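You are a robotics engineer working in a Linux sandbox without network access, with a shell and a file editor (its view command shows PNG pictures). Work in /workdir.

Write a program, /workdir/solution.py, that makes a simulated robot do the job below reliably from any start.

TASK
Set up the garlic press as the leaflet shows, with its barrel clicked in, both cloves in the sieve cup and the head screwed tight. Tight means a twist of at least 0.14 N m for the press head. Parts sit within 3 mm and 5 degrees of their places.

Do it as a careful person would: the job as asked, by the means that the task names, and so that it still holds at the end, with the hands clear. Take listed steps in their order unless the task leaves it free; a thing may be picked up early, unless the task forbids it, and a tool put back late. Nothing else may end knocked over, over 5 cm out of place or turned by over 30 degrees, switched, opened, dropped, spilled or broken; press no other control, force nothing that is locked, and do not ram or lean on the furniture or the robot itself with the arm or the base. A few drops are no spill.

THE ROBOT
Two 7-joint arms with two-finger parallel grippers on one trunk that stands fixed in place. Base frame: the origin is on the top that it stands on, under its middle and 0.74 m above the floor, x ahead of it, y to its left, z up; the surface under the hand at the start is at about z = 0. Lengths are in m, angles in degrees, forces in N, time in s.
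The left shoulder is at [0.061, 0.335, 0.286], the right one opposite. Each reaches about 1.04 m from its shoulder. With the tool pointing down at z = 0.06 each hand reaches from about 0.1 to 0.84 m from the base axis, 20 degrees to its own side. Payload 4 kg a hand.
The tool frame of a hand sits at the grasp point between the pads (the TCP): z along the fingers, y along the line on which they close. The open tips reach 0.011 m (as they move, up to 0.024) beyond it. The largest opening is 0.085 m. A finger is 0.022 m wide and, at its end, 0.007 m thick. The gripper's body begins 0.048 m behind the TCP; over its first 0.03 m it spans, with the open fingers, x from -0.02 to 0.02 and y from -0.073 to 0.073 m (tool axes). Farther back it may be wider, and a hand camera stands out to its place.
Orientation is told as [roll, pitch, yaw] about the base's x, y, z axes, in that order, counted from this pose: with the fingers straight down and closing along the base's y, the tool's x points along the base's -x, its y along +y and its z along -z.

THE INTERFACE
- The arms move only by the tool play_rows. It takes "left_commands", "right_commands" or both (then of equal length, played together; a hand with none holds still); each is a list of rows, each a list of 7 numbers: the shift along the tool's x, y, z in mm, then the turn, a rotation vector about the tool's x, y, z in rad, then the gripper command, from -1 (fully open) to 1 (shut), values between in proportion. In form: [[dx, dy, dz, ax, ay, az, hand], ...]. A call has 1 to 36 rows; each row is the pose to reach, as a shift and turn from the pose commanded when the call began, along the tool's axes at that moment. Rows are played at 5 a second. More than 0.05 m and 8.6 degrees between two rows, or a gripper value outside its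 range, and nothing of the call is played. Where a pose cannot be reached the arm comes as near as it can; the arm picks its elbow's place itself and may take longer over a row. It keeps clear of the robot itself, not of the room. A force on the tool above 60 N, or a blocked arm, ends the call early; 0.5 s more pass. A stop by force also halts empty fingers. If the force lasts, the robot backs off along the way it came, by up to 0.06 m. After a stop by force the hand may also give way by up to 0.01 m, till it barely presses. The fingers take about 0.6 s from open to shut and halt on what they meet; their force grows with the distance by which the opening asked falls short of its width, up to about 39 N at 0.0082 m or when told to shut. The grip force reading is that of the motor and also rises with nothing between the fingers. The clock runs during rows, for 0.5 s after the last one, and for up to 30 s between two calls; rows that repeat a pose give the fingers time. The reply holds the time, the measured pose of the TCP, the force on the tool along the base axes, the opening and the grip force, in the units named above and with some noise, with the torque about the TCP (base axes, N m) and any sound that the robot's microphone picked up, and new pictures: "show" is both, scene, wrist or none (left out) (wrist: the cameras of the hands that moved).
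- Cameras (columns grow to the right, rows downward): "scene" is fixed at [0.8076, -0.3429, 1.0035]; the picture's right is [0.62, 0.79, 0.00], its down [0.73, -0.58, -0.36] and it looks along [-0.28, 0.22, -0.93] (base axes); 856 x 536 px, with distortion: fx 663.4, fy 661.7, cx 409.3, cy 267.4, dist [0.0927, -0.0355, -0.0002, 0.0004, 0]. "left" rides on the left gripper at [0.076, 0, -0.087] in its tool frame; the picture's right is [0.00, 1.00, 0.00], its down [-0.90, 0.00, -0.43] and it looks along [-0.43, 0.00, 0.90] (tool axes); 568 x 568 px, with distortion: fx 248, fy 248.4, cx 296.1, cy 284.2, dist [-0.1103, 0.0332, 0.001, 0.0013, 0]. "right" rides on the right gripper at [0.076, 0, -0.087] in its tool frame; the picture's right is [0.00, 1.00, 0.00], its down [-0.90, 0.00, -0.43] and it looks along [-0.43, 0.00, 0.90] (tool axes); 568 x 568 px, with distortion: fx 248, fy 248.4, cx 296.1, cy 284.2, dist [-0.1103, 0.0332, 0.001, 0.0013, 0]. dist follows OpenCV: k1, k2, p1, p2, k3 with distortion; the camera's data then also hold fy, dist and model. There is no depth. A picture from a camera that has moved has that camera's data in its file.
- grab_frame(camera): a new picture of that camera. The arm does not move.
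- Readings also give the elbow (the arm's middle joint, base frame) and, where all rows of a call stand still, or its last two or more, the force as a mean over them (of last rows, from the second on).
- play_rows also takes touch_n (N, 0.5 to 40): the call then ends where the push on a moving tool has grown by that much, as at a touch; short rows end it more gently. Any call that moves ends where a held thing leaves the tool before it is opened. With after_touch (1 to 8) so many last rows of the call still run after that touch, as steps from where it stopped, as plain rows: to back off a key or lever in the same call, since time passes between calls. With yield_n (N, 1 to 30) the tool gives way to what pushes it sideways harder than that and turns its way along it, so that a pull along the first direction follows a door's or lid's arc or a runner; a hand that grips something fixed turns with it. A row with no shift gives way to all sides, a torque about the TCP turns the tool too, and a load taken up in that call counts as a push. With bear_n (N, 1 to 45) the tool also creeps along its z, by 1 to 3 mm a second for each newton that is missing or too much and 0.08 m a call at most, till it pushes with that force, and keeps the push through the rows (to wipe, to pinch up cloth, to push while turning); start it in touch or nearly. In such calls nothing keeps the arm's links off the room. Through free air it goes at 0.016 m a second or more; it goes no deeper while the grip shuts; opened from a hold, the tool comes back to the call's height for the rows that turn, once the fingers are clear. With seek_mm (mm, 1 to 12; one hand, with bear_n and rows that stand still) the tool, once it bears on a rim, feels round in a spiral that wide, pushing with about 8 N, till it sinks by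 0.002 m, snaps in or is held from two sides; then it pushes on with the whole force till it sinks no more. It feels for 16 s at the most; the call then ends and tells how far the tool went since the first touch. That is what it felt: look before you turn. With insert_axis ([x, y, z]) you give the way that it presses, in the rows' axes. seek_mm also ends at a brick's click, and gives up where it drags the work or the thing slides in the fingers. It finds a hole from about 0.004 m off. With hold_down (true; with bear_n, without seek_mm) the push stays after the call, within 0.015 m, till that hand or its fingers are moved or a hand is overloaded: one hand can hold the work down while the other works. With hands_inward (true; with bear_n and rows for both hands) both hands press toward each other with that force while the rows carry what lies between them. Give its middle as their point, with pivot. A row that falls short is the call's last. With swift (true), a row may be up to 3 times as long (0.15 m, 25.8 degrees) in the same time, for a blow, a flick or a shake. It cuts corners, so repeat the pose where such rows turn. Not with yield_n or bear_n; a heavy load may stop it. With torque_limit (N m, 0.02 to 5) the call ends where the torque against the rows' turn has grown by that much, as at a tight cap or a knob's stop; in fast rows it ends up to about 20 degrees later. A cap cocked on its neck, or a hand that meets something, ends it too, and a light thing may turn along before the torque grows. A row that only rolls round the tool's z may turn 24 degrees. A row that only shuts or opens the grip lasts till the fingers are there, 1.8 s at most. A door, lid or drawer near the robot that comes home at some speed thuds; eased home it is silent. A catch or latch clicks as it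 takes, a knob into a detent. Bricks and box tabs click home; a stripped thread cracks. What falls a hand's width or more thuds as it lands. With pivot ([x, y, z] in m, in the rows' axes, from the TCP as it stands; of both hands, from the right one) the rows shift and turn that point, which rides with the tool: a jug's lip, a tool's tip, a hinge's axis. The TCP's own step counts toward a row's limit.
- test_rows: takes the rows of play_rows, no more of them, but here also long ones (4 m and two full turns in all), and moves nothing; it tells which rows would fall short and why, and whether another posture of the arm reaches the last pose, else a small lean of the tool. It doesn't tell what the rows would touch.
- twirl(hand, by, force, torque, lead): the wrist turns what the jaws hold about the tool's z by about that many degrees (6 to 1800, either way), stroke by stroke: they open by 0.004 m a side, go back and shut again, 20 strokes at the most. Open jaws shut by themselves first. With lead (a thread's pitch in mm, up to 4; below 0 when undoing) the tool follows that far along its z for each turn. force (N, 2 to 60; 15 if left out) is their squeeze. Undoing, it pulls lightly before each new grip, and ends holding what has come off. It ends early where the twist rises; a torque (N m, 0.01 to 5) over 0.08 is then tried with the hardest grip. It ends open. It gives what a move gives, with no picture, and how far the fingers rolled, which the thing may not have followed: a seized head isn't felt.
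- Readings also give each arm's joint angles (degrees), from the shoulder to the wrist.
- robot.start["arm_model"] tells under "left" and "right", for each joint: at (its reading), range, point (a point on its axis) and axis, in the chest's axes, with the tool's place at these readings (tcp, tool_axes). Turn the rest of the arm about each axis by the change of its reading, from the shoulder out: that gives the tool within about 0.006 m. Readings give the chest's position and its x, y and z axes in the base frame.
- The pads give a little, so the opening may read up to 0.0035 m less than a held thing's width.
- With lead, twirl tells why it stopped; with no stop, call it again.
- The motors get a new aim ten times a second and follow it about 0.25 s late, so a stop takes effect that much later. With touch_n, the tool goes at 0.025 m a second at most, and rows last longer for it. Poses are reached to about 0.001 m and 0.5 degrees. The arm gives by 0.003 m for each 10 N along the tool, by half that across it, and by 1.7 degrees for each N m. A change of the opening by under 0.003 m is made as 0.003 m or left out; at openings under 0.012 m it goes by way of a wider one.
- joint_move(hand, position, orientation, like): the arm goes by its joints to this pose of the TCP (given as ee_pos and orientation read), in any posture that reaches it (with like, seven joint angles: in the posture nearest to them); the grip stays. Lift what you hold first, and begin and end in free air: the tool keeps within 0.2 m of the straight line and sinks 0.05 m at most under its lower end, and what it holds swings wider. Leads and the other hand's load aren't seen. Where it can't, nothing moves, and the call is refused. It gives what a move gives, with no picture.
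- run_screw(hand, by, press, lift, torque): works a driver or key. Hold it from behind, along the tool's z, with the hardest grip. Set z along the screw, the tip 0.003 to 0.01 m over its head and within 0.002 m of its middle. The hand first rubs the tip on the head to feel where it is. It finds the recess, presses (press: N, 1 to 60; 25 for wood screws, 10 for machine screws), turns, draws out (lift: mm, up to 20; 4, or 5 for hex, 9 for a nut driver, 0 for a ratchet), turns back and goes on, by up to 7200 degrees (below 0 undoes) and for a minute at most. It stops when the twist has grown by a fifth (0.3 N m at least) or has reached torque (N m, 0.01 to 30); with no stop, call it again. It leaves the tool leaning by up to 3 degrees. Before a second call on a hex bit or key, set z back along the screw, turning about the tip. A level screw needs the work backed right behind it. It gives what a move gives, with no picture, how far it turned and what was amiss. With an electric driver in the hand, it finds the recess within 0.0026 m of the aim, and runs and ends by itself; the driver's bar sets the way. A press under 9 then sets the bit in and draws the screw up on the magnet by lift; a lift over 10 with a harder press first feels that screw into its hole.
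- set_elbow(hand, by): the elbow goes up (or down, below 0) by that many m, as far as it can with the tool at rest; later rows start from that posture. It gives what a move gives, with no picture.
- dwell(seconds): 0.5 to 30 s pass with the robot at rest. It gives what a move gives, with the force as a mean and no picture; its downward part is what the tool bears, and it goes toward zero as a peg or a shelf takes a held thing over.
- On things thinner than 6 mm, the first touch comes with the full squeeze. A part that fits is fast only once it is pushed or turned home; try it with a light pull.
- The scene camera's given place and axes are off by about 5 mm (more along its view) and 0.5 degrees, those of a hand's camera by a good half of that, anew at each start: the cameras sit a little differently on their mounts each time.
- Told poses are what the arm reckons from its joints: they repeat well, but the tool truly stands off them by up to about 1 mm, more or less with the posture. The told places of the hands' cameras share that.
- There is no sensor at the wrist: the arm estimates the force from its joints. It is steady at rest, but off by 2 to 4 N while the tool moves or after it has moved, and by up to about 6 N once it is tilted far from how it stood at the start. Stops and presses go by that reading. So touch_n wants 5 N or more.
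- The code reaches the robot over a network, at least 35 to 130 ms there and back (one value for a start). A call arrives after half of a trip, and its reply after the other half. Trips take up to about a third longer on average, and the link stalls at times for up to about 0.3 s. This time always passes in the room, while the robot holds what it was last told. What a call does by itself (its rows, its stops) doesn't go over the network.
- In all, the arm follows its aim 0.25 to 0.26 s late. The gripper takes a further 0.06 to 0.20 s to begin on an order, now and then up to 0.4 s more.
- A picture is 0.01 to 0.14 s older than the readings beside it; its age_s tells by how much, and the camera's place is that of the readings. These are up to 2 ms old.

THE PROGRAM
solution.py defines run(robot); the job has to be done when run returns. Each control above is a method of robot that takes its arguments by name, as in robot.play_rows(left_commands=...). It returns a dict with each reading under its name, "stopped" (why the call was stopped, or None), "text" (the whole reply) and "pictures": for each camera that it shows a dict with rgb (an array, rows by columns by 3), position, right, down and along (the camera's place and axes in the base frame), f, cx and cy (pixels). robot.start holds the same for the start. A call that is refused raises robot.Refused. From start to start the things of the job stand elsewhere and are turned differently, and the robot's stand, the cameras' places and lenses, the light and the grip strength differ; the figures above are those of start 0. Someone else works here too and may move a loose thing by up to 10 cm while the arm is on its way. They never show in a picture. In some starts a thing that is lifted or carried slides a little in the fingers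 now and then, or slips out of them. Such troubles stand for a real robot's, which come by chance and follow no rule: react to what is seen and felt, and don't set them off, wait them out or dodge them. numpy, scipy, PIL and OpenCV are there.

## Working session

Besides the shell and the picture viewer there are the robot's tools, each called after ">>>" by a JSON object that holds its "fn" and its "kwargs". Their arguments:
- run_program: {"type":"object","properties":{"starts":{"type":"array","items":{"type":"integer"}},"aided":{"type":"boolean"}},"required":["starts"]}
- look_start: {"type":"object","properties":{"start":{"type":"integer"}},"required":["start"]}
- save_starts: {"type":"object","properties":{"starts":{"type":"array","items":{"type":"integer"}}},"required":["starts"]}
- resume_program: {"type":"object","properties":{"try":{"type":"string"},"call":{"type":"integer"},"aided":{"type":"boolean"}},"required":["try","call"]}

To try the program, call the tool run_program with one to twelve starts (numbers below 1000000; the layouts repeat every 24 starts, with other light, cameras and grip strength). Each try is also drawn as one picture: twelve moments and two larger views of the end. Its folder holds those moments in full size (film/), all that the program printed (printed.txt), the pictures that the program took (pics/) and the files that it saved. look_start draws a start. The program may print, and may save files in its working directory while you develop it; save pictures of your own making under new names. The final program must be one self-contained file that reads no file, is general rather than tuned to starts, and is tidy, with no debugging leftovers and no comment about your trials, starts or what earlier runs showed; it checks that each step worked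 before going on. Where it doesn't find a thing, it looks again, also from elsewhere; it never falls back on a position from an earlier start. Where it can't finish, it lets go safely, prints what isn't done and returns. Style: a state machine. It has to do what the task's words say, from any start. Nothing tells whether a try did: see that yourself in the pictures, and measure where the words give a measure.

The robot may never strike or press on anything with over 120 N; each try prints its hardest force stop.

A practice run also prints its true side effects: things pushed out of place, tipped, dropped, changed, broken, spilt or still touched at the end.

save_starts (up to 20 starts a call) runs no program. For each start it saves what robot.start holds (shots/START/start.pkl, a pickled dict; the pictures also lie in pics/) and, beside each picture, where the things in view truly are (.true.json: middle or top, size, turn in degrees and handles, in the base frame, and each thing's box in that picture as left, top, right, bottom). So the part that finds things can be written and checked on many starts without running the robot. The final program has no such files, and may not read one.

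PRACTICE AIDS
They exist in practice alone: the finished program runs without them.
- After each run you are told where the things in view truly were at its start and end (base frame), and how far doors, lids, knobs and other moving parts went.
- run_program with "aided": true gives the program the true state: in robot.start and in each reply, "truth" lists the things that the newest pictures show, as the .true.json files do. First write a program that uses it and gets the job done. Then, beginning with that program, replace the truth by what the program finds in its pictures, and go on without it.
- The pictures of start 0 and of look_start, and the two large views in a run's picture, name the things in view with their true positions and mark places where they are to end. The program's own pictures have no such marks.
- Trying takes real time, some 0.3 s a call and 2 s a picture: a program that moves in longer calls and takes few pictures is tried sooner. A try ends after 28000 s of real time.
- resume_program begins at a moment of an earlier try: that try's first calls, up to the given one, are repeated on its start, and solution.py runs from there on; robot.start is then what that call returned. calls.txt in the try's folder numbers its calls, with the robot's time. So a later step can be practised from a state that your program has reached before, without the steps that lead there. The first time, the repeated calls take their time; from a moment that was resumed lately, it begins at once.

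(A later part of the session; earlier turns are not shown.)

```bash
cd /workdir && cat src/d_room.py src/e_vision.py
```

```text
# ----------------------------------------------------------------------------
# What stands where, and how to get round it
# ----------------------------------------------------------------------------

class Thing:
    def __init__(self, name, kind=None):
        self.name, self.kind = name, kind or name
        self.shape = SHAPES[self.kind]
        self.T = None           # its pose as last seen
        self.doubt = 0.0        # how far (m) that pose may be off
        self.lost = True
        self.seated = False     # whether it is in its place on the stand
        self.rest = lean(RESTS.get(self.kind, [[FLAT]])[0][0])      # how it leant when it was last inspected
        self.upset = False      # whether it may have fallen since
        self.ghosts = []        # places where it was seen from afar, but not from close by

    def middle(self):
        return apply(self.T, self.shape.middle[None])[0]


@lru_cache(None)
def hand_points(millimetres):
    """Points on the gripper: close together on the fingers, farther apart and standing off behind them."""
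    fine, middle, coarse = (hand_shape(millimetres).skin(*how) for how in ((0.006,), (0.01,), (0.015, 0.005)))
    return np.vstack([fine[fine[:, 2] > -0.02], middle[np.abs(middle[:, 2] + 0.043) < 0.023], coarse[coarse[:, 2] < -0.064]])


def tool_points(opening, load=None, hold=None):
    points = hand_points(round(1000 * opening))
    return np.vstack([points, apply(hold, load.shape.skin(0.009))]) if load else points


def distances(shape, T, points):
    """Distances of points from a shape; exact only where they come near it."""
    local = (points - T[:3, 3]) @ T[:3, :3]
    d = np.linalg.norm(np.maximum(np.maximum(shape.low - local, local - shape.high), 0), axis=-1)
    near = d < 0.15
    d[near] = shape.distance(local[near])
    return d


class Balls:
    """An arm as it stands in the way of a camera."""

    def __init__(self, centres, radii):
        self.centres, self.radii = centres, radii

    def hides(self, points, eye, margin):
        way, to = unit(points - eye), self.centres - eye
        along = np.clip(way @ to.T, 0, np.linalg.norm(points - eye, axis=1)[:, None])
        return np.any(np.sum(to ** 2, 1) - 2 * along * (way @ to.T) + along ** 2 < (self.radii + margin) ** 2, 1)


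def hidden(points, eye, screens):
    """Which points lie behind one of the screens, given as (shape, pose, margin)."""
    behind = np.zeros(len(points), bool)
    for shape, T, margin in screens:
        back = inv(T)
        behind[~behind] = shape.hides(apply(back, points[~behind]), apply(back, eye[None])[0], margin)
    return behind


class Room:
    """The table with the things on it, the robot, and the space that the arms keep to."""

    REACH = np.array([(-0.2, -0.53), (0.72, 0.47)])
    PARKED = np.array([0.0, -15, 0, 65, 0, 110, 0])

    def __init__(self, arms):
        self.arms = arms
        self.things = {name: Thing(name) for name in SHAPES if name != "clove"}
        self.things.update({name: Thing(name, "clove") for name in ("first clove", "second clove")})
        self.random = np.random.default_rng(0)

    def known(self, skip=()):
        return [t for t in self.things.values() if t.T is not None and t not in skip]

    def obstacles(self, skip=()):
        return [(MAST, FLAT, 0.006)] + [(t.shape, t.T, t.doubt * (t.kind != "saucer")) for t in self.known(skip)
                                        if not (t.lost and t.kind == "clove")]

    def loose(self):
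        """The things that stand by themselves."""
        return [t for t in self.things.values() if not t.seated and all(t is not arm.load for arm in self.arms)]

    def parts(self, thing):
        """A thing's shape, for the stand with those of the parts seated on it, in its own frame."""
        riders = [t for t in self.known() if t.seated and thing.kind == "stand" and t.kind != "clove"]
        return [(t.shape, inv(thing.T) @ t.T) for t in [thing] + riders]

    def put(self, thing, T, doubt):
        """Record where a thing is; seated parts go with the stand."""
        for rider in self.known():
            if rider.seated and thing.kind == "stand":
                rider.T = T @ inv(thing.T) @ rider.T
        thing.T, thing.doubt, thing.lost = T, doubt, False

    def platforms(self, thing):
        """What a thing can lie on other than the table: (height, pose, half sizes)."""
        stand, saucer, yoke, barrel = (self.things[name] for name in ("stand", "saucer", "yoke", "barrel"))
        found = []
        if not saucer.lost and (thing.kind == "clove" or thing.upset):
            found.append((0.004, saucer.T, (0.045, 0.045)))
        if not stand.lost and thing.upset:
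            found.append((0.015, stand.T, (0.085, 0.055)))
        if not stand.lost and thing.upset and yoke.seated and (thing.kind == "clove" or not barrel.seated):
            found.append((0.08, yoke.T, (0.07, 0.035)))
        return found

    def floor(self, thing):
        """The height of a thing that is on no known platform. Cloves come in the saucer, seen or not."""
        return 0.004 if thing.kind == "clove" and not thing.upset and self.things["saucer"].lost else 0.0

    def supports(self, thing, area):
        """The heights and areas where a thing may lie."""
        return [(self.floor(thing), area)] + [(height, T[:2, 3] + np.outer((-1, 1), (1, 1)) * np.hypot(*half))
                                              for height, T, half in self.platforms(thing)]

    def rests_at(self, thing, place, height):
        """Whether there is something at that height under a place."""
        under = [h for h, T, half in self.platforms(thing) if np.all(np.abs(apply(inv(T), place[None])[0, :2]) < half)]
        return height in (under or [self.floor(thing)])

    def has_room(self, thing, T):
        """Whether a thing could be at a pose: not going through another, nor where its like is known to be."""
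        shape, others = thing.shape, [t for t in self.known((thing,)) if not t.lost]
        points, middle = apply(T, shape.skin(0.009)), apply(T, shape.middle[None])[0]
        return (all(np.mean(distances(t.shape, t.T, points) < -0.002) < 0.1 for t in others) and
                all(np.linalg.norm(middle - t.middle()) > (shape.thickness + t.shape.thickness) / 4
                    for t in others if t.shape.tint == shape.tint))

    def screens(self, looking=None):
        """What stands between a camera and the table: (shape, pose, margin)."""
        found = [(MAST, FLAT, 0.01)] + [(t.shape, t.T, 0.01) for t in self.known() if t.kind == "leaflet"]
        for arm in self.arms:
            balls = arm.chain.balls(*arm.chain.forward(arm.q[None])[:2])[0]
            count = LINKS - 1 if arm is looking else len(balls)
            found.append((Balls(np.vstack([balls[0] * [1, 1, 0.2], balls[:count]]), np.r_[BALLS[0], BALLS[:count]]), FLAT, 0.005))
        if looking:
            found.append((hand_shape(round(1000 * looking.opening)), looking.T, 0.002))
        return found

    def free_spots(self, part):
        """Some clear spots of the table to put a part down on, with their costs."""
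        spots = np.stack(np.meshgrid(np.arange(0.12, 0.73, 0.02), np.arange(-0.34, 0.37, 0.02), [0.03]), -1).reshape(-1, 3)
        clear = np.min([distances(shape, T, spots) - doubt for shape, T, doubt in self.obstacles((part,))], 0) - part.shape.radius
        spans = np.array([np.linalg.norm(spots[:, :2] - arm.chain.shoulder[:2], axis=1) for arm in self.arms])
        stand = self.things["stand"].middle()
        handy = np.abs(spans - 0.48) + 0.3 * np.array([np.linalg.norm(stand[:2] - arm.chain.shoulder[:2]) > 0.68
                                                       for arm in self.arms])[:, None]
        cost = (3 * np.linalg.norm(spots - stand, axis=1) + 2 * np.linalg.norm(spots - part.middle(), axis=1)
                + 3 * np.maximum(0, 1 - clear / 0.07) + 20 * np.maximum(0, handy.min(0) - 0.12))
        cost[(clear < 0.02) | (spans.min(0) < 0.17)] = np.inf
        chosen = []
        while len(chosen) < 6 and np.isfinite(cost.min()):
            chosen.append((spots[cost.argmin()], cost.min()))
            cost[np.linalg.norm(spots - chosen[-1][0], axis=1) < 0.07] = np.inf
        return chosen

    def bounds(self):
        """The space round the robot, widened where things of the job stand."""
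        places = [t.middle()[:2] + side for t in self.known() if t.kind != "leaflet" for side in (-0.13, 0.13)]
        corners = np.vstack([self.REACH, *places])
        return corners.min(0), corners.max(0)

    def tool_gaps(self, tools, points, skip=()):
        """For each tool pose, how far the points that ride with it keep from the table and the things."""
        floor = 0.28 if self.things["leaflet"].T is None else 0.0
        gaps = (tools[:, 2, :3] @ points.T).min(1) + tools[:, 2, 3] - floor
        middle = (points.min(0) + points.max(0)) / 2
        radius, centres = np.linalg.norm(points - middle, axis=1).max(), apply(tools, middle[None])[:, 0]
        for shape, T, doubt in self.obstacles(skip):
            near = np.flatnonzero((distances(shape, T, centres) < radius + 0.035) & (gaps > 0))
            if len(near):
                local = apply(inv(T) @ tools[near], points)
                rows, columns = np.nonzero(np.all((local > shape.low - 0.035) & (local < shape.high + 0.035), 2))
                np.minimum.at(gaps, near[rows], shape.distance(local[rows, columns]) - doubt)
        return gaps

    def arm_gaps(self, arm, q, skip=(), other_parked=True):
        """For each posture, how far the arm keeps from the room, the things and the rest of the robot."""
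        balls = arm.chain.balls(*arm.chain.forward(q)[:2])
        other, = (a for a in self.arms if a is not arm)
        others = other.chain.balls(*other.chain.forward((self.PARKED if other_parked else other.q)[None])[:2])[0]
        low, high = self.bounds()
        gaps = np.minimum(balls[..., :2] - low, high - balls[..., :2]).min(2)
        gaps = np.minimum(gaps, (np.linalg.norm(balls[:, :, None] - others, axis=3) - BALLS).min(2) - 0.02)
        own = np.linalg.norm(balls[:, LINKS - 2:, None] - balls[:, None, :9], axis=3) - BALLS[:9]
        gaps[:, LINKS - 2:] = np.minimum(gaps[:, LINKS - 2:], own.min(2))
        links = balls[:, 4:LINKS]
        beneath = np.min([links[..., 2]] + [distances(shape, T, links) - doubt for shape, T, doubt in self.obstacles(skip)], 0)
        gaps[:, 4:LINKS] = np.minimum(gaps[:, 4:LINKS], beneath)
        return (gaps - BALLS)[:, 4:].min(1)

    def is_clear(self, arm, way, points, margin, skip=()):
        """Whether the arm may go through these postures."""
        return (way is not None and self.arm_gaps(arm, way, skip).min() > 0.01
                and self.tool_gaps(arm.chain.forward(way)[0], points, skip).min() > margin)

    def postures(self, arm, targets, near, costs, skip=(), laden=False):
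        """Postures that reach one of the tool poses, the best first: (cost, number of the pose, angles)."""
        which, q = arm.chain.postures(targets)
        swing = np.abs(q - near).max(1) / 200 + np.abs(q - near).sum(1) / 600
        cost = arm.chain.strain(q) + costs[which] + swing + 3 * laden * np.maximum(0, swing - 0.8)
        given, each = Counter(), 2
        order = np.argsort(cost)
        while len(order):
            batch, order = order[:120], order[120:]
            exact, reached = arm.chain.solve(targets[which[batch]], q[batch])
            for i in np.flatnonzero(reached & (self.arm_gaps(arm, exact, skip) > 0.02)):
                number = which[batch[i]]
                given[number] += 1
                if given[number] <= each:
                    yield cost[batch[i]], number, exact[i]
            order = order[np.array([given[number] < each for number in which[order]], bool)]

    def route(self, arm, goal):
        """Postures to swing through to a goal. A load is carried as low as is safe."""
        chain, points, skip = arm.chain, tool_points(arm.opening, arm.load, arm.hold), (arm.load,)

        def spare(q):
            return np.minimum(self.arm_gaps(arm, q, skip, other_parked=False) - 0.015,
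                              self.tool_gaps(chain.forward(q)[0], points, skip) - 0.02)

        def heights(T):
            return (T[:, 2, :3] @ points.T).min(1) + T[:, 2, 3]

        shares, levels = (a.ravel() for a in np.meshgrid([0, 0.2, 0.4, 0.6, 0.8, 1], [0.04, 0.07, 0.11, 0.15, 0.22, 0.32]))
        seeds = arm.q + shares[:, None] * (goal - arm.q)
        targets = chain.forward(seeds)[0]
        targets[:, 2, 3] += levels - heights(targets)
        nodes = np.vstack([arm.q, goal, chain.solve(targets, seeds)[0]])
        for extra in (0, 120, 400):
            stray = self.random.normal(0, 1, (extra, 7)) * self.random.uniform(5, 50, (extra, 1))
            middles = arm.q + self.random.uniform(0, 1, (extra, 1)) * (goal - arm.q)
            nodes = np.vstack([nodes, np.clip(middles + stray, chain.low + 5, chain.high - 5)])
            spares = spare(nodes)
            kept = (spares > 0) | (np.arange(len(nodes)) < 2)
            nodes, allowed = nodes[kept], np.minimum(spares[kept] - 0.001, 0)
            height = heights(chain.forward(nodes)[0])
            cost = 1 + np.abs(nodes[:, None] - nodes).max(2) / 20
            if arm.load:
                cost *= 1 + 12 * (height[:, None] + height)
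            checked = set()
            for _ in range(250):
                before = dijkstra(cost, indices=1, return_predecessors=True)[1]
                path = [0]
                while path[-1] > 1 or len(path) == 1:
                    path.append(before[path[-1]])
                if path[-1] < 0:
                    break
                for a, b in zip(path, path[1:]):
                    if (a, b) not in checked:
                        checked.add((a, b))
                        way = np.linspace(nodes[a], nodes[b], 3 + int(np.abs(nodes[a] - nodes[b]).sum() / 5))
                        if spare(way).min() < min(allowed[a], allowed[b]):
                            cost[a, b] = cost[b, a] = 0
                            break
                else:
                    return nodes[path[1:]]
        raise Trouble(f"no free way for the {arm.side} arm")

    def travel(self, arm, goal):
        """Swing to a posture in stretches so short that the tool stays near a straight line."""
        arm.goal = arm.chain.forward(goal[None])[0][0]
        if np.abs(goal - arm.q).max() < 0.5:
            return
        stops = list(self.route(arm, goal))
        while stops:
            track = arm.chain.forward(np.linspace(arm.q, stops[0], 11))[0][:, :3, 3]
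            bulge = np.linalg.norm(track - np.linspace(track[0], track[-1], 11), axis=1).max()
            if bulge > 0.12 or track[:, 2].min() < min(track[0, 2], track[-1, 2]) - 0.03:
                stops.insert(0, (arm.q + stops[0]) / 2)
            else:
                arm.swing(stops.pop(0))

    def park(self, arm):
        """Fold the arm up high, out of the way of the other arm and of the scene camera."""
< truncated lines 281-328 >
....rgb, (0, 0), 1.0) + 8).transpose(2, 0, 1)
        tone = np.dstack([(red + green + blue) / 3, red - green, green - blue])
        light, warm, yellow = (tone - self.table_tone(tone[1::self.CELL, 1::self.CELL])).transpose(2, 0, 1)
        green = ramp(warm, -0.07, -0.14) * ramp(yellow - warm, -0.02, 0.06) * ramp(light, -0.1, -0.3)
        brass = ramp(yellow, 0.25, 0.45) * ramp(warm, 0.04, 0.12)
        olive = ramp(yellow, 0.04, 0.1) * ramp(warm, 0.03, -0.01) * (1 - green)
        pale = ramp(yellow, -0.04, -0.09) * ramp(warm, -0.2, -0.13) * (1 - green)
        dark = ramp(light, -0.45, -0.7) * (1 - green) * (1 - brass)
        self.tints = {"green": green, "brass": brass, "pale": pale, "steel": np.maximum(pale, dark),
                      "olive": olive, "garlic": olive * ramp(light, -0.9, -0.6)}
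        red, green, blue = np.log(cv2.GaussianBlur(self.rgb, (0, 0), 0.7) + 30).transpose(2, 0, 1)
        self.detail = np.dstack([(red + green + blue) / 3, red - green, green - blue])
        self.table = ramp(np.hypot(warm, yellow), 0.12, 0.06) * ramp(light, -1.2, -0.8)

    def screen(self, *screen):
        """Take note of something that stands before the table."""
        self.screens.append(screen)
        self.free[self.free] = ~hidden(self.spots[self.free], self.T[:3, 3], [screen])

    def table_tone(self, tone):
        """The commonest colour of what lies flat before the robot."""
        ahead = np.all(np.abs(self.spots[..., :2] - (0.45, 0)) < (0.5, 0.4), -1)
        tones = tone[self.free & ahead] if np.sum(self.free & ahead) > 200 else tone.reshape(-1, 3)
        tones = tones[(tones[:, 1] > -0.03) & (tones[:, 2] > 0)]
        return np.median(tones, 0)

    def project(self, points, T=None):
        T = self.T if T is None else T
        local = (points - T[:3, 3]) @ T[:3, :3]
        x, y = np.moveaxis(local[..., :2] / np.maximum(local[..., 2:], 1e-4), -1, 0)
        k1, k2, p1, p2, k3 = self.bend
        r = np.minimum(x * x + y * y, 6)
        radial = 1 + r * (k1 + r * (k2 + r * k3))
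        return self.centre + self.focal * np.stack([x * radial + 2 * p1 * x * y + p2 * (r + 2 * x * x),
                                                    y * radial + 2 * p2 * x * y + p1 * (r + 2 * y * y)], -1)

    def ground(self, pixels, height=0.0):
        """Where the rays of pixels meet a level plane."""
        flat = cv2.undistortPointsIter(((pixels - self.centre) / self.focal)[:, None], np.eye(3), self.bend,
                                       None, None, (cv2.TERM_CRITERIA_COUNT, 15, 0))[:, 0]
        rays = unit(np.c_[flat, np.ones(len(flat))]) @ self.T[:3, :3].T
        return self.T[:3, 3] + rays * (self.T[2, 3] - height) / np.maximum(-rays[:, 2:], 0.05)

    def frames(self, pixels, border=3):
        return np.all((pixels > border) & (pixels < self.size - 1 - border), -1)

    def open_at(self, pixels):
        """Which pixels lie in the picture and show the table or something on it."""
        cells = np.clip(pixels // self.CELL, 0, np.array(self.free.shape[::-1]) - 1).astype(int)
        return self.frames(pixels) & self.free[cells[..., 1], cells[..., 0]]

    def shows(self, points, screens=()):
        """Which points lie in the picture with nothing before them."""
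        return self.frames(self.project(points)) & ~hidden(points, self.T[:3, 3], [*self.screens, *screens])

    def scale(self, point):
        """Pixels for each metre at a point."""
        return self.focal[0] / np.linalg.norm(point - self.T[:3, 3])

    def across(self, points, directions, T=None):
        """The pixels of edge points and the edges' normals there."""
        pixels = self.project(points, T)
        return pixels, unit(self.project(points + 0.0005 * directions, T) - pixels)[:, ::-1] * [-1, 1]

    def nearest_edges(self, pixels, normals, reach):
        """For each pixel, how far along its normal the likeliest edge lies, and how clear (0 to 1) it is."""
        steps = np.arange(-reach - 1, reach + 1.1, 0.5)
        line = pixels[:, None] + steps[:, None] * normals[:, None]
        beside = 1.2 * normals[:, None, ::-1] * [-1, 1]
        values = sum(sample(self.detail, line + k * beside) for k in (-1, 0, 1)) / 3
        slope = np.linalg.norm(values[:, 2:] - values[:, :-2], axis=2)
        before, here, after = slope[:, :-2], slope[:, 1:-1], slope[:, 2:]
        aligned = ramp(np.sum(unit(sample(self.grain(1), line[:, 2:-2])) * doubled(normals)[:, None], 2), 0.5, 0.85)
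        clear = here ** 2 / (here ** 2 + self.FAINT ** 2) * ((here >= before) & (here > after)) * aligned
        best = np.arange(len(pixels)), np.argmax(clear * here ** 0.25 * np.exp(-(steps[2:-2] / reach) ** 2), 1)
        between_steps = 0.25 * (after - before)[best] / np.maximum((2 * here - before - after)[best], 1e-6)
        return steps[2:-2][best[1]] + np.clip(between_steps, -0.25, 0.25), clear[best]

    @lru_cache(8)
    def grain(self, blur):
        """The edges at a coarseness: their clearness times the cosine and sine of twice their angle."""
        smooth = cv2.GaussianBlur(self.detail, (0, 0), blur / 2)
        dx, dy = (cv2.Sobel(smooth, -1, *order, scale=max(1, blur / 2) / 8) for order in ((1, 0), (0, 1)))
        edges = doubled(np.stack([dx, dy], -1)).sum(2)
        return edges / (np.linalg.norm(edges, axis=2, keepdims=True) + (1.5 * self.FAINT) ** 2)


# ----------------------------------------------------------------------------
# Measuring and finding things
# ----------------------------------------------------------------------------

Fit = namedtuple("Fit", "T match seen merit")
ON_TABLE = np.array([0.02, 0.02, 0, 0, 0, 0.3])
CAMERA_PLAY = np.array([0.0004, 0.0004, 0.0004, 0.001, 0.001, 0.001])


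def outline(view, parts, T, screens=()):
    """The edges of rigidly joined parts, given as (shape, pose), that a view shows: points and
    directions in the frame T, and what share of the edges facing the camera they are."""
    eye = apply(inv(T), view.T[None, :3, 3])[0]
    spacing = max(3 / view.scale(T[:3, 3]), parts[0][0].radius / 40)
    lines = []
    for number, (shape, at) in enumerate(parts):
        points, directions = shape.edges(apply(inv(at), eye[None])[0], spacing)
        points = apply(at, points)
        seen = ~hidden(points, eye, [(*part, 0.0) for part in parts[:number] + parts[number + 1:]])
        lines.append((points[seen], directions[seen] @ at[:3, :3].T))
    points, directions = (np.vstack(column) for column in zip(*lines))
    seen = view.shows(apply(T, points), screens)
    return points[seen], directions[seen], np.average(seen, weights=np.linalg.norm(directions, axis=1)), spacing


def fit(views, parts, T, spread=ON_TABLE, about=None, screens=(), reach=8, play=CAMERA_PLAY):
    """Move the pose T till the parts' edges lie on those in the views. `spread` says how far
    it may go along and about the axes of the frame `about`; `play` says the same of the
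    camera on its mount. Returns the fit and the camera's correction."""
    about = shift(*apply(T, parts[0][0].middle[None])[0]) if about is None else about
    limits = np.r_[spread, play]
    unknown = np.flatnonzero(limits)
    x = np.zeros(12)

    def placed(x):
        return about @ twist(x[:6]) @ inv(about) @ T

    slack = max(0.8, 0.0005 * views[0].scale(about[:3, 3])) * (1.4 if parts[0][0].tint == "steel" else 1.0)
    for round_, reach in enumerate(np.maximum(reach * np.array([1, 1, 0.7, 0.45, 0, 0, 0]), slack * np.array([3, 3, 3, 3, 3, 2.5, 2]))):
        if round_ % 3 == 0:
            lines = [outline(view, parts, placed(x), screens) for view in views]
            if min(len(line[0]) for line in lines) < 6:
                return Fit(T, 0.0, 0.0, 0.0), np.eye(4)
        nudged = [x + 1e-5 * np.eye(12)[i] for i in unknown]
        slopes, misses, clear = [], [], []
        for view, (points, directions, _, _) in zip(views, lines):
            now = placed(x)
            pixels, normals = view.across(apply(now, points), directions @ now[:3, :3].T, view.T @ twist(x[6:]))
            moved = np.array([view.project(apply(placed(y), points), view.T @ twist(y[6:])) for y in nudged])
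            slopes.append(np.sum((moved - pixels) * normals, 2).T / 1e-5 * limits[unknown])
            for column, values in zip((misses, clear), view.nearest_edges(pixels, normals, reach)):
                column.append(values)
        slopes, misses, clear = (np.concatenate(column) for column in (slopes, misses, clear))
        step, off = np.zeros(len(unknown)), x[unknown] / limits[unknown]
        for _ in range(4):
            weights = clear / (1 + ((misses - slopes @ step) / (0.35 * reach)) ** 2) ** 2 / reach ** 2
            step = np.linalg.solve((slopes.T * weights) @ slopes + np.eye(len(unknown)), slopes.T @ (weights * misses) - off)
        x[unknown] += step * limits[unknown]
    support = clear * ramp(np.abs(misses), 2 * slack, slack)
    sure = np.linalg.norm(np.vstack([line[1] for line in lines]), axis=1)
    merit = sure @ (support - 0.25) * lines[0][3] / parts[0][0].radius
    return Fit(placed(x), sure @ support / sure.sum(), min(line[2] for line in lines), merit), twist(x[6:])


def seeds(view, shape, area, height, count=4):
    """The places in an area that look most like a patch of the shape's tint and size on the table."""
    tint, cell = shape.tint, max(0.002, shape.radius / 8)
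    xs, ys = (np.arange(low, high, cell) for low, high in zip(*area))
    height += shape.thickness * (0.95 if tint == "steel" else 0.5)
    grid = np.stack(np.meshgrid(xs, ys, [height]), -1)[:, :, 0]
    pixels = view.project(grid)
    free = view.open_at(pixels) & ((grid - view.T[:3, 3]) @ view.T[:3, 2] > 0.02)
    inside, width = sample(view.tints[tint], pixels) * free, shape.radius / cell
    promise = cv2.GaussianBlur(inside, (0, 0), 0.4 * width) - 1.2 * cv2.GaussianBlur(inside, (0, 0), 1.3 * width)
    promise *= cv2.GaussianBlur(sample(view.table, pixels) * free + 0.15, (0, 0), 1.3 * width)
    peaks = (promise > 0.015) & (promise >= cv2.dilate(promise, np.ones((int(width) + 1,) * 2)))
    return grid[peaks][np.argsort(-promise[peaks])[:count]]


@lru_cache(None)
def painted(shape):
    """Points on the shape where it has its main tint, and the normals there."""
    points = shape.skin(shape.radius / 10)
    points = points[Shape(shape.solids[0]).distance(points) < 0.002]
    points = points[np.random.default_rng(0).permutation(len(points))[:240]]
    return points + 0.0005 * shape.normals(points), shape.normals(points)


def likeness(view, shape, T, shifts=np.zeros((1, 3)), screens=()):
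    """For each shift of a pose, how well (0 to 1) the shape's tint is seen on it and not round it."""
    tint, eye = view.tints[shape.tint], apply(inv(T), view.T[None, :3, 3])[0]
    points, normals = painted(shape)
    shown = ~shape.hides(points, eye, -0.0002)
    if shape.tint == "steel":     # an outer face that mirrors the table has the table's colour
        rays = unit(points - eye)
        mirrored = rays - 2 * np.sum(rays * normals, 1, keepdims=True) * normals
        shown &= (mirrored @ T[2, :3] > 0.1) | (np.sum(points[:, :2] * normals[:, :2], 1) < -0.005)
    corners, ways = apply(T, shape.points), ring(1.0, 24)
    outermost = corners[np.argmax(view.project(corners) @ ways.T, 0)]
    around = view.project(outermost + shifts[:, None]) + ways * (2 + 0.1 * shape.radius * view.scale(T[:3, 3]))
    spill = np.mean(sample(tint, around) * view.open_at(around), 1)
    points = apply(T, points[shown])
    points = points[view.shows(points, screens)]
    if not len(points):
        return 0 * spill
    return np.sum(sample(tint, view.project(points + shifts[:, None])), 1) / max(len(points), 0.3 * shown.sum()) * (1 - spill)


def guesses(view, shape, rests, place, height, screens):
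    """The likeliest rough poses of a thing that rests in one of these ways near a place."""
    step = max(shape.radius / 14, 1.2 / view.scale(place))
    offsets = step * np.arange(-round(0.6 * shape.radius / step), round(0.6 * shape.radius / step) + 1)
    shifts = np.stack(np.meshgrid(offsets, offsets, [0]), -1).reshape(-1, 3)
    grain = view.grain(round(1.5 * step * view.scale(place)))
    found = []
    for R, period in rests:
        tries = []
        for yaw in np.arange(0, max(period, 1), 10 if shape.radius > 0.06 else 15):
            T = shape.resting(turn(2, yaw) @ R, place, height)
            points, directions = shape.edges(apply(inv(T), view.T[None, :3, 3])[0], 2 * step)
            points = apply(T, points)
            normals = view.across(points, directions @ T[:3, :3].T)[1]
            along = np.sum(sample(grain, view.project(points + shifts[:, None])) * doubled(normals), 2)
            sure = np.linalg.norm(directions, axis=1)
            shown = sure * view.shows(points, screens)
            score = along @ shown / max(shown.sum(), 0.6 * sure.sum()) * (0.1 + likeness(view, shape, T, shifts))
            tries.append((score.max(), shift(*shifts[score.argmax()]) @ T))
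        found += sorted(tries, key=lambda t: -t[0])[:2]
    return [T for score, T in found if score > max(0.02, 0.4 * max(t[0] for t in found))]


def find_leaflet(view, area):
    """The fit of the leaflet: white paper with a green panel at its lower right, and no white round it."""
    shape = SHAPES["leaflet"]
    paper = [(x, z) for x in (-195, -70, 65, 198) for z in (15, 100, 190, 270)]
    panel = [(x, z) for x in (95, 172) for z in (22, 45, 68)]
    around = [(x, z) for x in (-235, 235) for z in (40, 150, 260)] + [(x, z) for x in (-140, 0, 140) for z in (-25, 330)]
    marks = apply(shape.solids[0].at, np.insert(np.array(paper + panel + around) / 1000, 1, 0, 1))
    groups = np.split(np.arange(len(marks)), np.cumsum([len(paper), len(panel)]))
    signs = [cv2.blur(view.tints["pale"], (5, 5)), cv2.blur(view.tints["green"], (5, 5)), 1 - view.tints["pale"]]

    def best_of(places, yaws):
        tries = []
        for yaw in yaws:
            pixels = view.project(apply(turn(2, yaw), marks) + places[:, None])
            free = view.open_at(pixels)
            score = unit(view.T[:3, 3] - places) @ (turn(2, yaw) @ shape.solids[0].at)[:3, 1] < -0.2
            for sign, group in zip(signs, groups):
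                known = free[:, group]
                score = score * (np.sum(sample(sign, pixels[:, group]) * known, 1) + 0.4) / (known.sum(1) + 2)
            tries.append((score.max(), yaw, places[score.argmax()]))
        return max(tries, key=lambda t: t[0])

    def grid(low, high, step):
        return np.stack(np.meshgrid(*(np.arange(a, b, step) for a, b in zip(low, high)), [0]), -1).reshape(-1, 3)

    _, yaw, place = best_of(grid(*area, 0.02), np.arange(0, 360, 10))
    score, yaw, place = best_of(grid(place[:2] - 0.03, place[:2] + 0.03, 0.005), yaw + np.arange(-10, 11, 2))
    found = fit([view], [(shape, FLAT)], shift(*place) @ turn(2, yaw), reach=0.02 * view.scale(place))[0]
    return found._replace(merit=score)
```

```bash
cd /workdir && tail -8 src/d_room.py; head -48 src/e_vision.py; cat src/f_eyes.py
```

```text
            if bulge > 0.12 or track[:, 2].min() < min(track[0, 2], track[-1, 2]) - 0.03:
                stops.insert(0, (arm.q + stops[0]) / 2)
            else:
                arm.swing(stops.pop(0))

    def park(self, arm):
        """Fold the arm up high, out of the way of the other arm and of the scene camera."""
        self.travel(arm, np.r_[self.PARKED[:6], np.clip(arm.q[6], -165, 165)])


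# ----------------------------------------------------------------------------
# Pictures
# ----------------------------------------------------------------------------

def camera_pose(picture):
    axes = np.transpose([picture["right"], picture["down"], picture["along"]])
    return pose(Rotation.from_matrix(axes).as_matrix(), picture["position"])


def ramp(x, none, full):
    return np.clip((x - none) / (full - none), 0, 1)


def doubled(v):
    """Plane vectors with their angles doubled and their lengths squared: opposite ones become the same."""
    return np.stack([v[..., 0] ** 2 - v[..., 1] ** 2, 2 * v[..., 0] * v[..., 1]], -1)


def sample(image, pixels):
    """The image's values at pixels of any array shape."""
    flat = pixels.reshape(-1, pixels.shape[-2], 2).astype(np.float32)
    values = cv2.remap(image, flat, None, cv2.INTER_LINEAR, borderMode=cv2.BORDER_REPLICATE)
    return values.reshape(pixels.shape[:-1] + image.shape[2:])


class View:
    """A picture with its camera's place and lens, and with its colours told from the table's."""

    CELL = 4
    FAINT = 0.03

    def __init__(self, picture, T, screens):
        self.T, self.screens = T, []
        self.error = 0.0        # how far (m) a place seen 1 m away may be off
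        self.focal = np.array([picture["f"], picture.get("fy", picture["f"])])
        self.centre = np.array([picture["cx"], picture["cy"]])
        self.bend = np.array(picture.get("dist", np.zeros(5)), float)
        self.rgb = picture["rgb"].astype(np.float32)
        self.size = np.array(self.rgb.shape[1::-1])
        cells = np.stack(np.meshgrid(*(np.arange(0, n, self.CELL) + 1.5 for n in self.size)), -1)
        self.spots = self.ground(cells.reshape(-1, 2)).reshape(cells.shape[:2] + (3,))
        self.free = np.ones(cells.shape[:2], bool)
        for screen in screens:
            self.screen(*screen)
        red, green, blue = np.log(cv2.GaussianBlur(self.rgb, (0, 0), 1.0) + 8).transpose(2, 0, 1)
        tone = np.dstack([(red + green + blue) / 3, red - green, green - blue])


class Eyes:
    """Takes pictures and keeps the room's record of the things up to date."""

    AREA = np.array([(-0.1, -0.62), (1.08, 0.6)])
    IN_HAND = np.array([0.002, 0, 0.003, 0, 0.04, 0])
    TWISTED = np.array([0.001, 0.001, 0.001, 0, 0, 0.2])
    ASKEW = np.array([0.01, 0.01, 0.005, 0.2, 0.2, 0.3])
    MOUNT_PLAY = np.array([0.004, 0.004, 0.004, 0.01, 0.01, 0.01])

    def __init__(self, robot, room):
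        self.robot, self.room = robot, room

    def look(self, arm=None):
        """A new view from an arm's camera, or from the scene camera."""
        camera = arm.side if arm else "scene"
        picture = self.robot.grab_frame(camera=camera)["pictures"][camera]
        view = View(picture, arm.T @ arm.mount if arm else camera_pose(picture), self.room.screens(arm))
        view.error = (0.004 if arm.calibrated else 0.03) if arm else 0.02
        return view

    def in_front(self, thing):
        """What may hide a thing."""
        return [(t.shape, t.T, min(t.doubt, 0.003)) for t in self.room.known((thing,))
                if not t.lost and t.kind not in ("leaflet", "saucer") and not (t.seated and thing.kind == "stand")]

    def note(self, view, thing, T):
        """Take over a pose, unless the record holds a better one that agrees with it."""
        way = view.T[:3, 3] - T[:3, 3]
        doubt = view.error * np.linalg.norm(way) / max(unit(way)[2], 0.3)
        if thing.lost or doubt < 1.5 * thing.doubt or gap(thing.T, T)[0] > 2 * doubt + 0.002:
            self.room.put(thing, T, doubt)

    def follow(self, view, thing):
        """Look for a thing where the record has it. True: it is there. False: it is gone.
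        None: this view can't tell."""
        scale, screens = view.scale(thing.middle()), self.in_front(thing)
        if scale * thing.shape.radius < 8 or thing.shape.radius < 0.05 and not view.shows(thing.middle()[None])[0]:
            return None
        reach = np.clip(scale * (thing.doubt + 0.003) + view.error * view.focal[0], 4, 20)
        found = fit([view], self.room.parts(thing), thing.T, screens=screens, reach=reach)[0]
        if found.match < 0.43 or likeness(view, thing.shape, found.T, screens=screens)[0] < 0.15:
            return False if found.seen > 0.7 else None
        if found.seen < 0.4:    # too little to measure by, but it may bear the record out
            return True if found.merit > 0.8 and gap(found.T, thing.T)[0] < 0.004 else None
        self.note(view, thing, found.T)
        return True

    def search(self, view, wanted):
        """Look all over a view for lost things. The best fits claim their places first."""
        leaflet = self.room.things["leaflet"]
        if leaflet in wanted:
            found = find_leaflet(view, self.AREA)
            if found.merit > 0.33 and found.match > 0.4 and found.seen > 0.4:
                self.note(view, leaflet, found.T)
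                view.screen(leaflet.shape, found.T, 0.01)
        for tints in (("green", "pale"), ("steel", "brass"), ("garlic",)):
            finds = [(*find, thing) for thing in wanted if thing.shape.tint in tints for find in self.finds(view, thing)]
            for _, T, thing in sorted(finds, key=lambda find: -find[0]):
                ghost = view.error > 0.01 and any(np.linalg.norm(T[:3, 3] - place) < 0.03 for place in thing.ghosts)
                if thing.lost and not ghost and self.room.has_room(thing, T):
                    self.note(view, thing, T)

    def finds(self, view, thing):
        """The poses at which a view may show a thing, each after its merit. One that has fallen
        may rest in any way, also askew on something."""
        screens, askew = self.in_front(thing), thing.upset and view.error < 0.01
        rests = [(R, period) for R, period in RESTS[thing.kind] if thing.upset or abs(lean(R) - thing.rest) < 35]
        starts = [T for height, area in self.room.supports(thing, self.AREA) for place in seeds(view, thing.shape, area, height)
                  if self.room.rests_at(thing, place, height) for T in guesses(view, thing.shape, rests, place, height, screens)]
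        if askew and thing.T is not None:
            starts += [raised(thing.T, rise) for rise in (0, 0.007, 0.014, 0.028)]
        for T in starts:
            for spread, prior in [(ON_TABLE, 1.0)] + [(self.ASKEW, 0.6)] * askew:
                reach = max(3, view.scale(T[:3, 3]) * thing.shape.radius / 7)
                found = fit([view], [(thing.shape, FLAT)], T, spread, screens=screens, reach=reach)[0]
                if found.match > 0.46 and found.seen > 0.45:
                    alike = likeness(view, thing.shape, found.T, screens=screens)[0]
                    prior *= 1.0 if thing.upset or abs(lean(T) - thing.rest) < 8 else 0.5
                    if alike > 0.2:
                        yield prior * found.match ** 2 * (alike * found.merit) ** 0.5, found.T

    def update(self, view, wanted=None):
        """Check all things against a view; look anew for those that are lost and for the wanted one.
        Returns the things that the view shows."""
        loose = [t for t in self.room.loose() if t.kind != "leaflet" or t.lost]
        seen = {t: self.follow(view, t) for t in loose if not t.lost and t is not wanted}
        missing = [t for t in loose if t.lost or seen.get(t) is False or t is wanted]
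        for thing in missing:
            thing.lost = True
        self.search(view, missing)
        return [t for t in loose if seen.get(t) or t in missing and not t.lost]

    def in_hand(self, view, arm, twisted=False):
        """Whether the held thing is seen between the pads. Notes if it has slid down and tipped
        there or, while it is being `twisted`, has stayed behind them."""
        thing = arm.load
        if thing.kind == "clove":
            return True
        if twisted:
            starts, spread = arm.T @ turn(2, np.arange(0, -50, -8)) @ arm.hold, self.TWISTED
        else:
            starts, spread = [raised(thing.T, -drop) for drop in (0, 0.004, 0.009)], self.IN_HAND
            starts += [*(arm.T @ turn(1, [-10, 10]) @ arm.hold)]
        parts, screens = [(thing.shape, FLAT)], self.in_front(thing)
        found = max((fit([view], parts, T, spread, arm.T, screens, 6)[0] for T in starts), key=lambda f: f.merit)
        unmoved = fit([view], parts, thing.T, np.zeros(6), arm.T, screens, 0)[0]
        seen = max(found.match, unmoved.match) > 0.38
        if seen and (twisted or unmoved.merit < 0.7 * found.merit):
            arm.hold, thing.T = inv(arm.T) @ found.T, found.T
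        return seen

    def calibrate(self, arm, views):
        """Work out how the camera sits on its mount, from views of the stand."""
        stand = self.room.things["stand"]
        found, correction = fit(views, self.room.parts(stand), stand.T, reach=14, play=self.MOUNT_PLAY)
        if found.match < 0.5:
            raise Trouble("the views of the stand don't agree")
        arm.mount, arm.calibrated = arm.mount @ correction, True
        self.room.put(stand, found.T, 0.001)
        for view in views:
            view.T, view.error = view.T @ correction, 0.004
            self.update(view)

    def measure_leaflet(self, view):
        leaflet = self.room.things["leaflet"]
        view.screens = [screen for screen in view.screens if screen[0] is not leaflet.shape]
        found = fit([view], self.room.parts(leaflet), leaflet.T, screens=self.in_front(leaflet), reach=14)[0]
        if found.match > 0.75 and found.seen > 0.3:
            self.room.put(leaflet, found.T, 0.004)

    def garlic(self, view):
        """The share of the sieve cup's mouth through which garlic is seen."""
        mouth = np.c_[np.vstack([ring(r / 1000, 4 * r) for r in range(1, 18, 2)]), np.full(324, 0.044)]
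        return sample(view.tints["olive"], view.project(apply(self.room.things["sieve cup"].T, mouth))).mean()

    def is_in_place(self, view, part):
        """Whether a seated part is seen where the record has it."""
        found = fit([view], [(part.shape, FLAT)], part.T, screens=self.in_front(part), reach=5)[0]
        distance, angle = gap(found.T, part.T)
        return found.match > 0.45 and distance < 0.003 and (angle < 5 or part.kind != "yoke")
```

```bash
cd /workdir && sed -n 1,250p src/h_job.py
```

```text
# ----------------------------------------------------------------------------
# The job
# ----------------------------------------------------------------------------

State = Enum("State", "SURVEY NEXT SEARCH INSPECT PLAN APPROACH GRASP DRAG CARRY SET_DOWN FIT FASTEN RELEASE CHECK RECOVER FINISH DONE")

ORDER = ("catch cup", "yoke", "barrel", "sieve cup", "first clove", "second clove", "head")


class Job:
    """Takes the parts to the stand in the leaflet's order. Each state's method returns the next state."""

    PATIENCE = 24       # plans and troubles with one part before it is given up
    THREAD = 720        # degrees from where the head's thread takes to where it is home

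    def __init__(self, robot):
        self.robot = robot
        self.arms = [Arm(robot, side, self.listen) for side in ("left", "right")]
        self.room = Room(self.arms)
        self.eyes, self.planner = Eyes(robot, self.room), Planner(self.room)
        self.things, self.stand = self.room.things, self.room.things["stand"]
        self.arm = None         # the arm that is out; the other is parked
        self.part = self.pick = self.place = None
        self.clicked = self.tight = False
        self.turned = 0.0       # how far the head has been screwed on
        self.garlic = 0.0       # how much of it was last seen in the sieve cup
        self.effort, self.last_trouble = Counter(), None

    def run(self, state=State.SURVEY):
        while state is not State.DONE:
            try:
                state = getattr(self, state.name.lower())()
            except Trouble as trouble:
                state = self.after_trouble(state, trouble)
        self.report()

    def after_trouble(self, state, trouble):
        part, self.last_trouble = self.part, trouble
        self.effort[part] += trouble.weight
        if self.arm:
            self.planner.failed.append(self.arm.goal)
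        if isinstance(trouble, Dropped):
            self.arm.load, part.upset = None, True
            part.seated = np.linalg.norm((part.T - self.stand.T)[:2, 3]) < 0.05
            if not part.seated:
                self.room.put(part, part.shape.resting(pose(part.T[:3, :3]), part.middle()), 0.01)
                part.lost = True
        if state is State.FINISH:
            return State.DONE
        return State.RECOVER if self.effort[part] <= self.PATIENCE else State.FINISH

    def is_done(self, part):
        """Whether a part needs no more handling. Once the head is on, the barrel is pressed through it."""
        if part.kind == "barrel":
            return part.seated and (self.clicked or self.things["head"].seated)
        return part.seated and (part.kind != "head" or self.clicked and self.tight)

    def listen(self, text):
        for line in text.splitlines():
            if "heard" in line and ("snap" in line or "pop" in line):
                self.clicked = line.rfind("snap") > line.rfind("pop")

    def report(self):
        left = [f"the {name} is not in place" for name in ORDER if not self.things[name].seated]
        left += ["the barrel is not clicked in"] * (not self.clicked) + ["the head is not tight"] * (not self.tight)
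        print(f"Not done: {'; '.join(left)}. Last trouble: {self.last_trouble}" if left else "The garlic press is set up.")

    # -- getting about and looking ---------------------------------------------

    def use(self, arm):
        """Bring an arm out (None: neither), with the other one parked."""
        if self.arm and self.arm is not arm:
            self.room.park(self.arm)
        self.arm = arm

    def switching(self):
        """What it costs to go on with each arm."""
        return {arm: 1.0 * (arm is not self.arm) + 1.5 * (not arm.calibrated) for arm in self.arms}

    def look_at(self, point, distance, arms=None, **how):
        """Bring a hand's camera over a point and take a view."""
        choices = [(*self.planner.outlook(arm, point, distance, **how), arm) for arm in arms or self.arms]
        _, q, arm = min(choices, key=lambda choice: choice[0] + self.switching()[choice[2]])
        if q is None:
            raise Trouble("no camera can be brought there")
        self.use(arm)
        self.room.travel(arm, q)
        return self.eyes.look(arm)

    def calibrate(self, arm):
        """Look at the stand from four sides, to learn how the arm's camera sits."""
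        views, poses = [], []
        for distance in (0.3, 0.2, 0.26, 0.2):
            views.append(self.look_at(self.stand.T[:3, 3], distance, [arm], unlike=poses))
            poses.append(arm.T)
            if len(views) == 1 and self.stand not in self.eyes.update(views[0]):
                self.refute(self.stand)
        self.eyes.calibrate(arm, views)

    def refute(self, thing):
        thing.lost = True
        thing.ghosts.append(thing.T[:3, 3])
        raise Trouble(f"the {thing.name} isn't where it was seen")

    def narrow_down(self):
        """Measure the leaflet from close by, so that the hands need not keep so far from it."""
        leaflet = self.things["leaflet"]
        if leaflet.doubt > 0.01:
            point = leaflet.middle() + 0.1 * unit(self.part.middle() - leaflet.middle())
            self.eyes.measure_leaflet(self.look_at(point, 0.33, [arm for arm in self.arms if arm.calibrated]))

    def outlooks(self, thing):
        """Views in which to look for a thing: of where it last was, of the whole scene, then of each part of the table."""
        last = next((t.middle() for t in (thing, self.stand) if t.T is not None), np.array([0.3, 0, 0]))
        places = [np.array([x, y, 0]) for x in (0.1, 0.35, 0.6, 0.85) for y in (-0.35, -0.1, 0.15, 0.35)]
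        places.sort(key=lambda place: np.linalg.norm(place - last))
        for place in [last] * (thing.T is not None) + [None] + places:
            if place is None:
                self.use(None)
                yield self.eyes.look()
            elif any(self.planner.outlook(arm, place, 0.33)[1] is not None for arm in self.arms):
                yield self.look_at(place, 0.33)

    # -- states ----------------------------------------------------------------

    def survey(self):
        """Raise and park both arms, and see where things are."""
        for arm in self.arms:
            arm.move(raised(arm.T, max(0.0, 0.36 - arm.T[2, 3])), pace=0.03)
        self.eyes.search(self.eyes.look(), [self.things["leaflet"]])
        for arm in self.arms:
            self.room.park(arm)
        self.eyes.search(self.eyes.look(), [thing for thing in self.things.values() if thing.lost])
        return State.NEXT

    def next(self):
        left = [self.things[name] for name in ORDER if not self.is_done(self.things[name])]
        if not left:
            return State.FINISH
        self.part = min((part for part in left if part.kind == left[0].kind), key=lambda part: (part.lost, self.effort[part]))
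        if any(thing.lost for thing in (self.things["leaflet"], self.stand, self.part)):
            return State.SEARCH
        return State.PLAN if self.part.seated else State.INSPECT

    def search(self):
        thing = next(thing for thing in (self.things["leaflet"], self.stand, self.part) if thing.lost)
        for view in self.outlooks(thing):
            self.eyes.update(view)
            if thing.lost and thing is self.part and not thing.upset:
                thing.upset = True
                self.eyes.search(view, [thing])
                thing.upset = not thing.lost
            if not thing.lost:
                return State.NEXT
        thing.ghosts = []
        raise Trouble(f"the {thing.name} wasn't found", 9)

    def inspect(self):
        """Have a closer look at how the part rests, and at what stands round it."""
        part, point = self.part, self.part.middle()
        costs = {arm: self.planner.outlook(arm, point, 0.22, 15)[0] + extra for arm, extra in self.switching().items()}
        arm = min(costs, key=costs.get)
        if not arm.calibrated:
            self.calibrate(arm)
        view = self.look_at(point, 0.22, [arm], slant=15)
        if part not in self.eyes.update(view, part):
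            self.refute(part)
        part.rest = lean(part.T)
        if part.kind == "yoke" and part.upset and self.eyes.follow(view, self.things["catch cup"]) is False:
            self.part = self.things["catch cup"]
            raise Trouble("the falling yoke may have knocked the catch cup out of its ring")
        if part.upset and gap(part.T, self.seat(self.home()))[0] < 0.004 and part.kind != "head":
            part.seated = True
            return State.CHECK
        if np.linalg.norm(part.middle() - point) > 0.04:
            raise Trouble(f"the {part.name} has moved")
        return State.PLAN

    def plan(self):
        self.effort[self.part] += 1
        if self.effort[self.part] > self.PATIENCE:
            return State.FINISH
        self.pick, self.place = self.planner.plan(self.part, self.switching())
        if self.pick is None:
            self.narrow_down()
            raise Trouble(f"there is no way to take the {self.part.name}", 2)
        if not self.pick.arm.calibrated:
            self.calibrate(self.pick.arm)
            return State.NEXT
        self.use(self.pick.arm)
        return State.APPROACH

    def approach(self):
        """Close in on the part, looking again till it is seen to stay where it is."""
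        arm, part, pick = self.arm, self.part, self.pick
        planned = part.T
        self.room.travel(arm, pick.hover)
        arm.jaws(pick.grip.opening)
        for back in (Planner.APPROACH, 0.04, 0.04, 0.04):
            before = part.T
            arm.move(backed(part.T @ inv(pick.hold), back))
            if (self.stand if part.seated else part) not in self.eyes.update(self.eyes.look(arm)):
                raise Trouble(f"the {part.name} isn't seen before the hand")
            distance, angle = gap(planned, part.T)
            way = between(arm.T, part.T @ inv(pick.hold), 5)
            if distance > 0.012 or angle > 12 or self.room.tool_gaps(way, tool_points(pick.grip.opening), (part,)).min() < -0.001:
                raise Trouble(f"the {part.name} or a neighbour has moved")
            if back < Planner.APPROACH and gap(before, part.T)[0] < 0.0015:
                return State.GRASP
        raise Trouble(f"the {part.name} doesn't stay put")

    def grasp(self):
        arm, part, grip = self.arm, self.part, self.pick.grip
        target = part.T @ inv(self.pick.hold)
        arm.move(backed(target, 0.028))
        if arm.move(target, touch_n=9) and gap(arm.T, target)[0] > 0.002:
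            raise Trouble(f"the fingers met something before they reached the {part.name}")
        if not grip.width:
            return State.DRAG
        if part.kind == "clove":
            self.pinch()
        else:
            arm.jaws(0.0)
            if abs(arm.opening - grip.width + 0.0005) > 0.003:
                raise Trouble(f"the fingers didn't close on the {part.name} as they should")
        part.upset = False
        off = untwist(inv(arm.T) @ target)
        arm.load, arm.hold = part, twist(off * [1, 0, 1, 0, 1, 0]) @ self.pick.hold
        if part.seated:
            return State.FASTEN
        arm.move(raised(arm.T, Planner.LIFT), pace=0.012)
        return State.CARRY

    def pinch(self):
        """Take a clove with the least squeeze that holds it."""
        arm = self.arm
        for opening in (0.0138, 0.0128, 0.0118, 0.0108):
            arm.jaws(opening + 0.0035)
            arm.jaws(opening)
            if arm.squeeze > 1.0:
                return
        raise Trouble("there is no clove between the fingers")

    def drag(self):
        """Draw the hooked part over the table."""
        self.arm.move(self.place.target @ inv(self.pick.hold), pace=0.01, touch_n=15)
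        self.part.T = self.arm.T @ self.pick.hold
        return State.RELEASE
```

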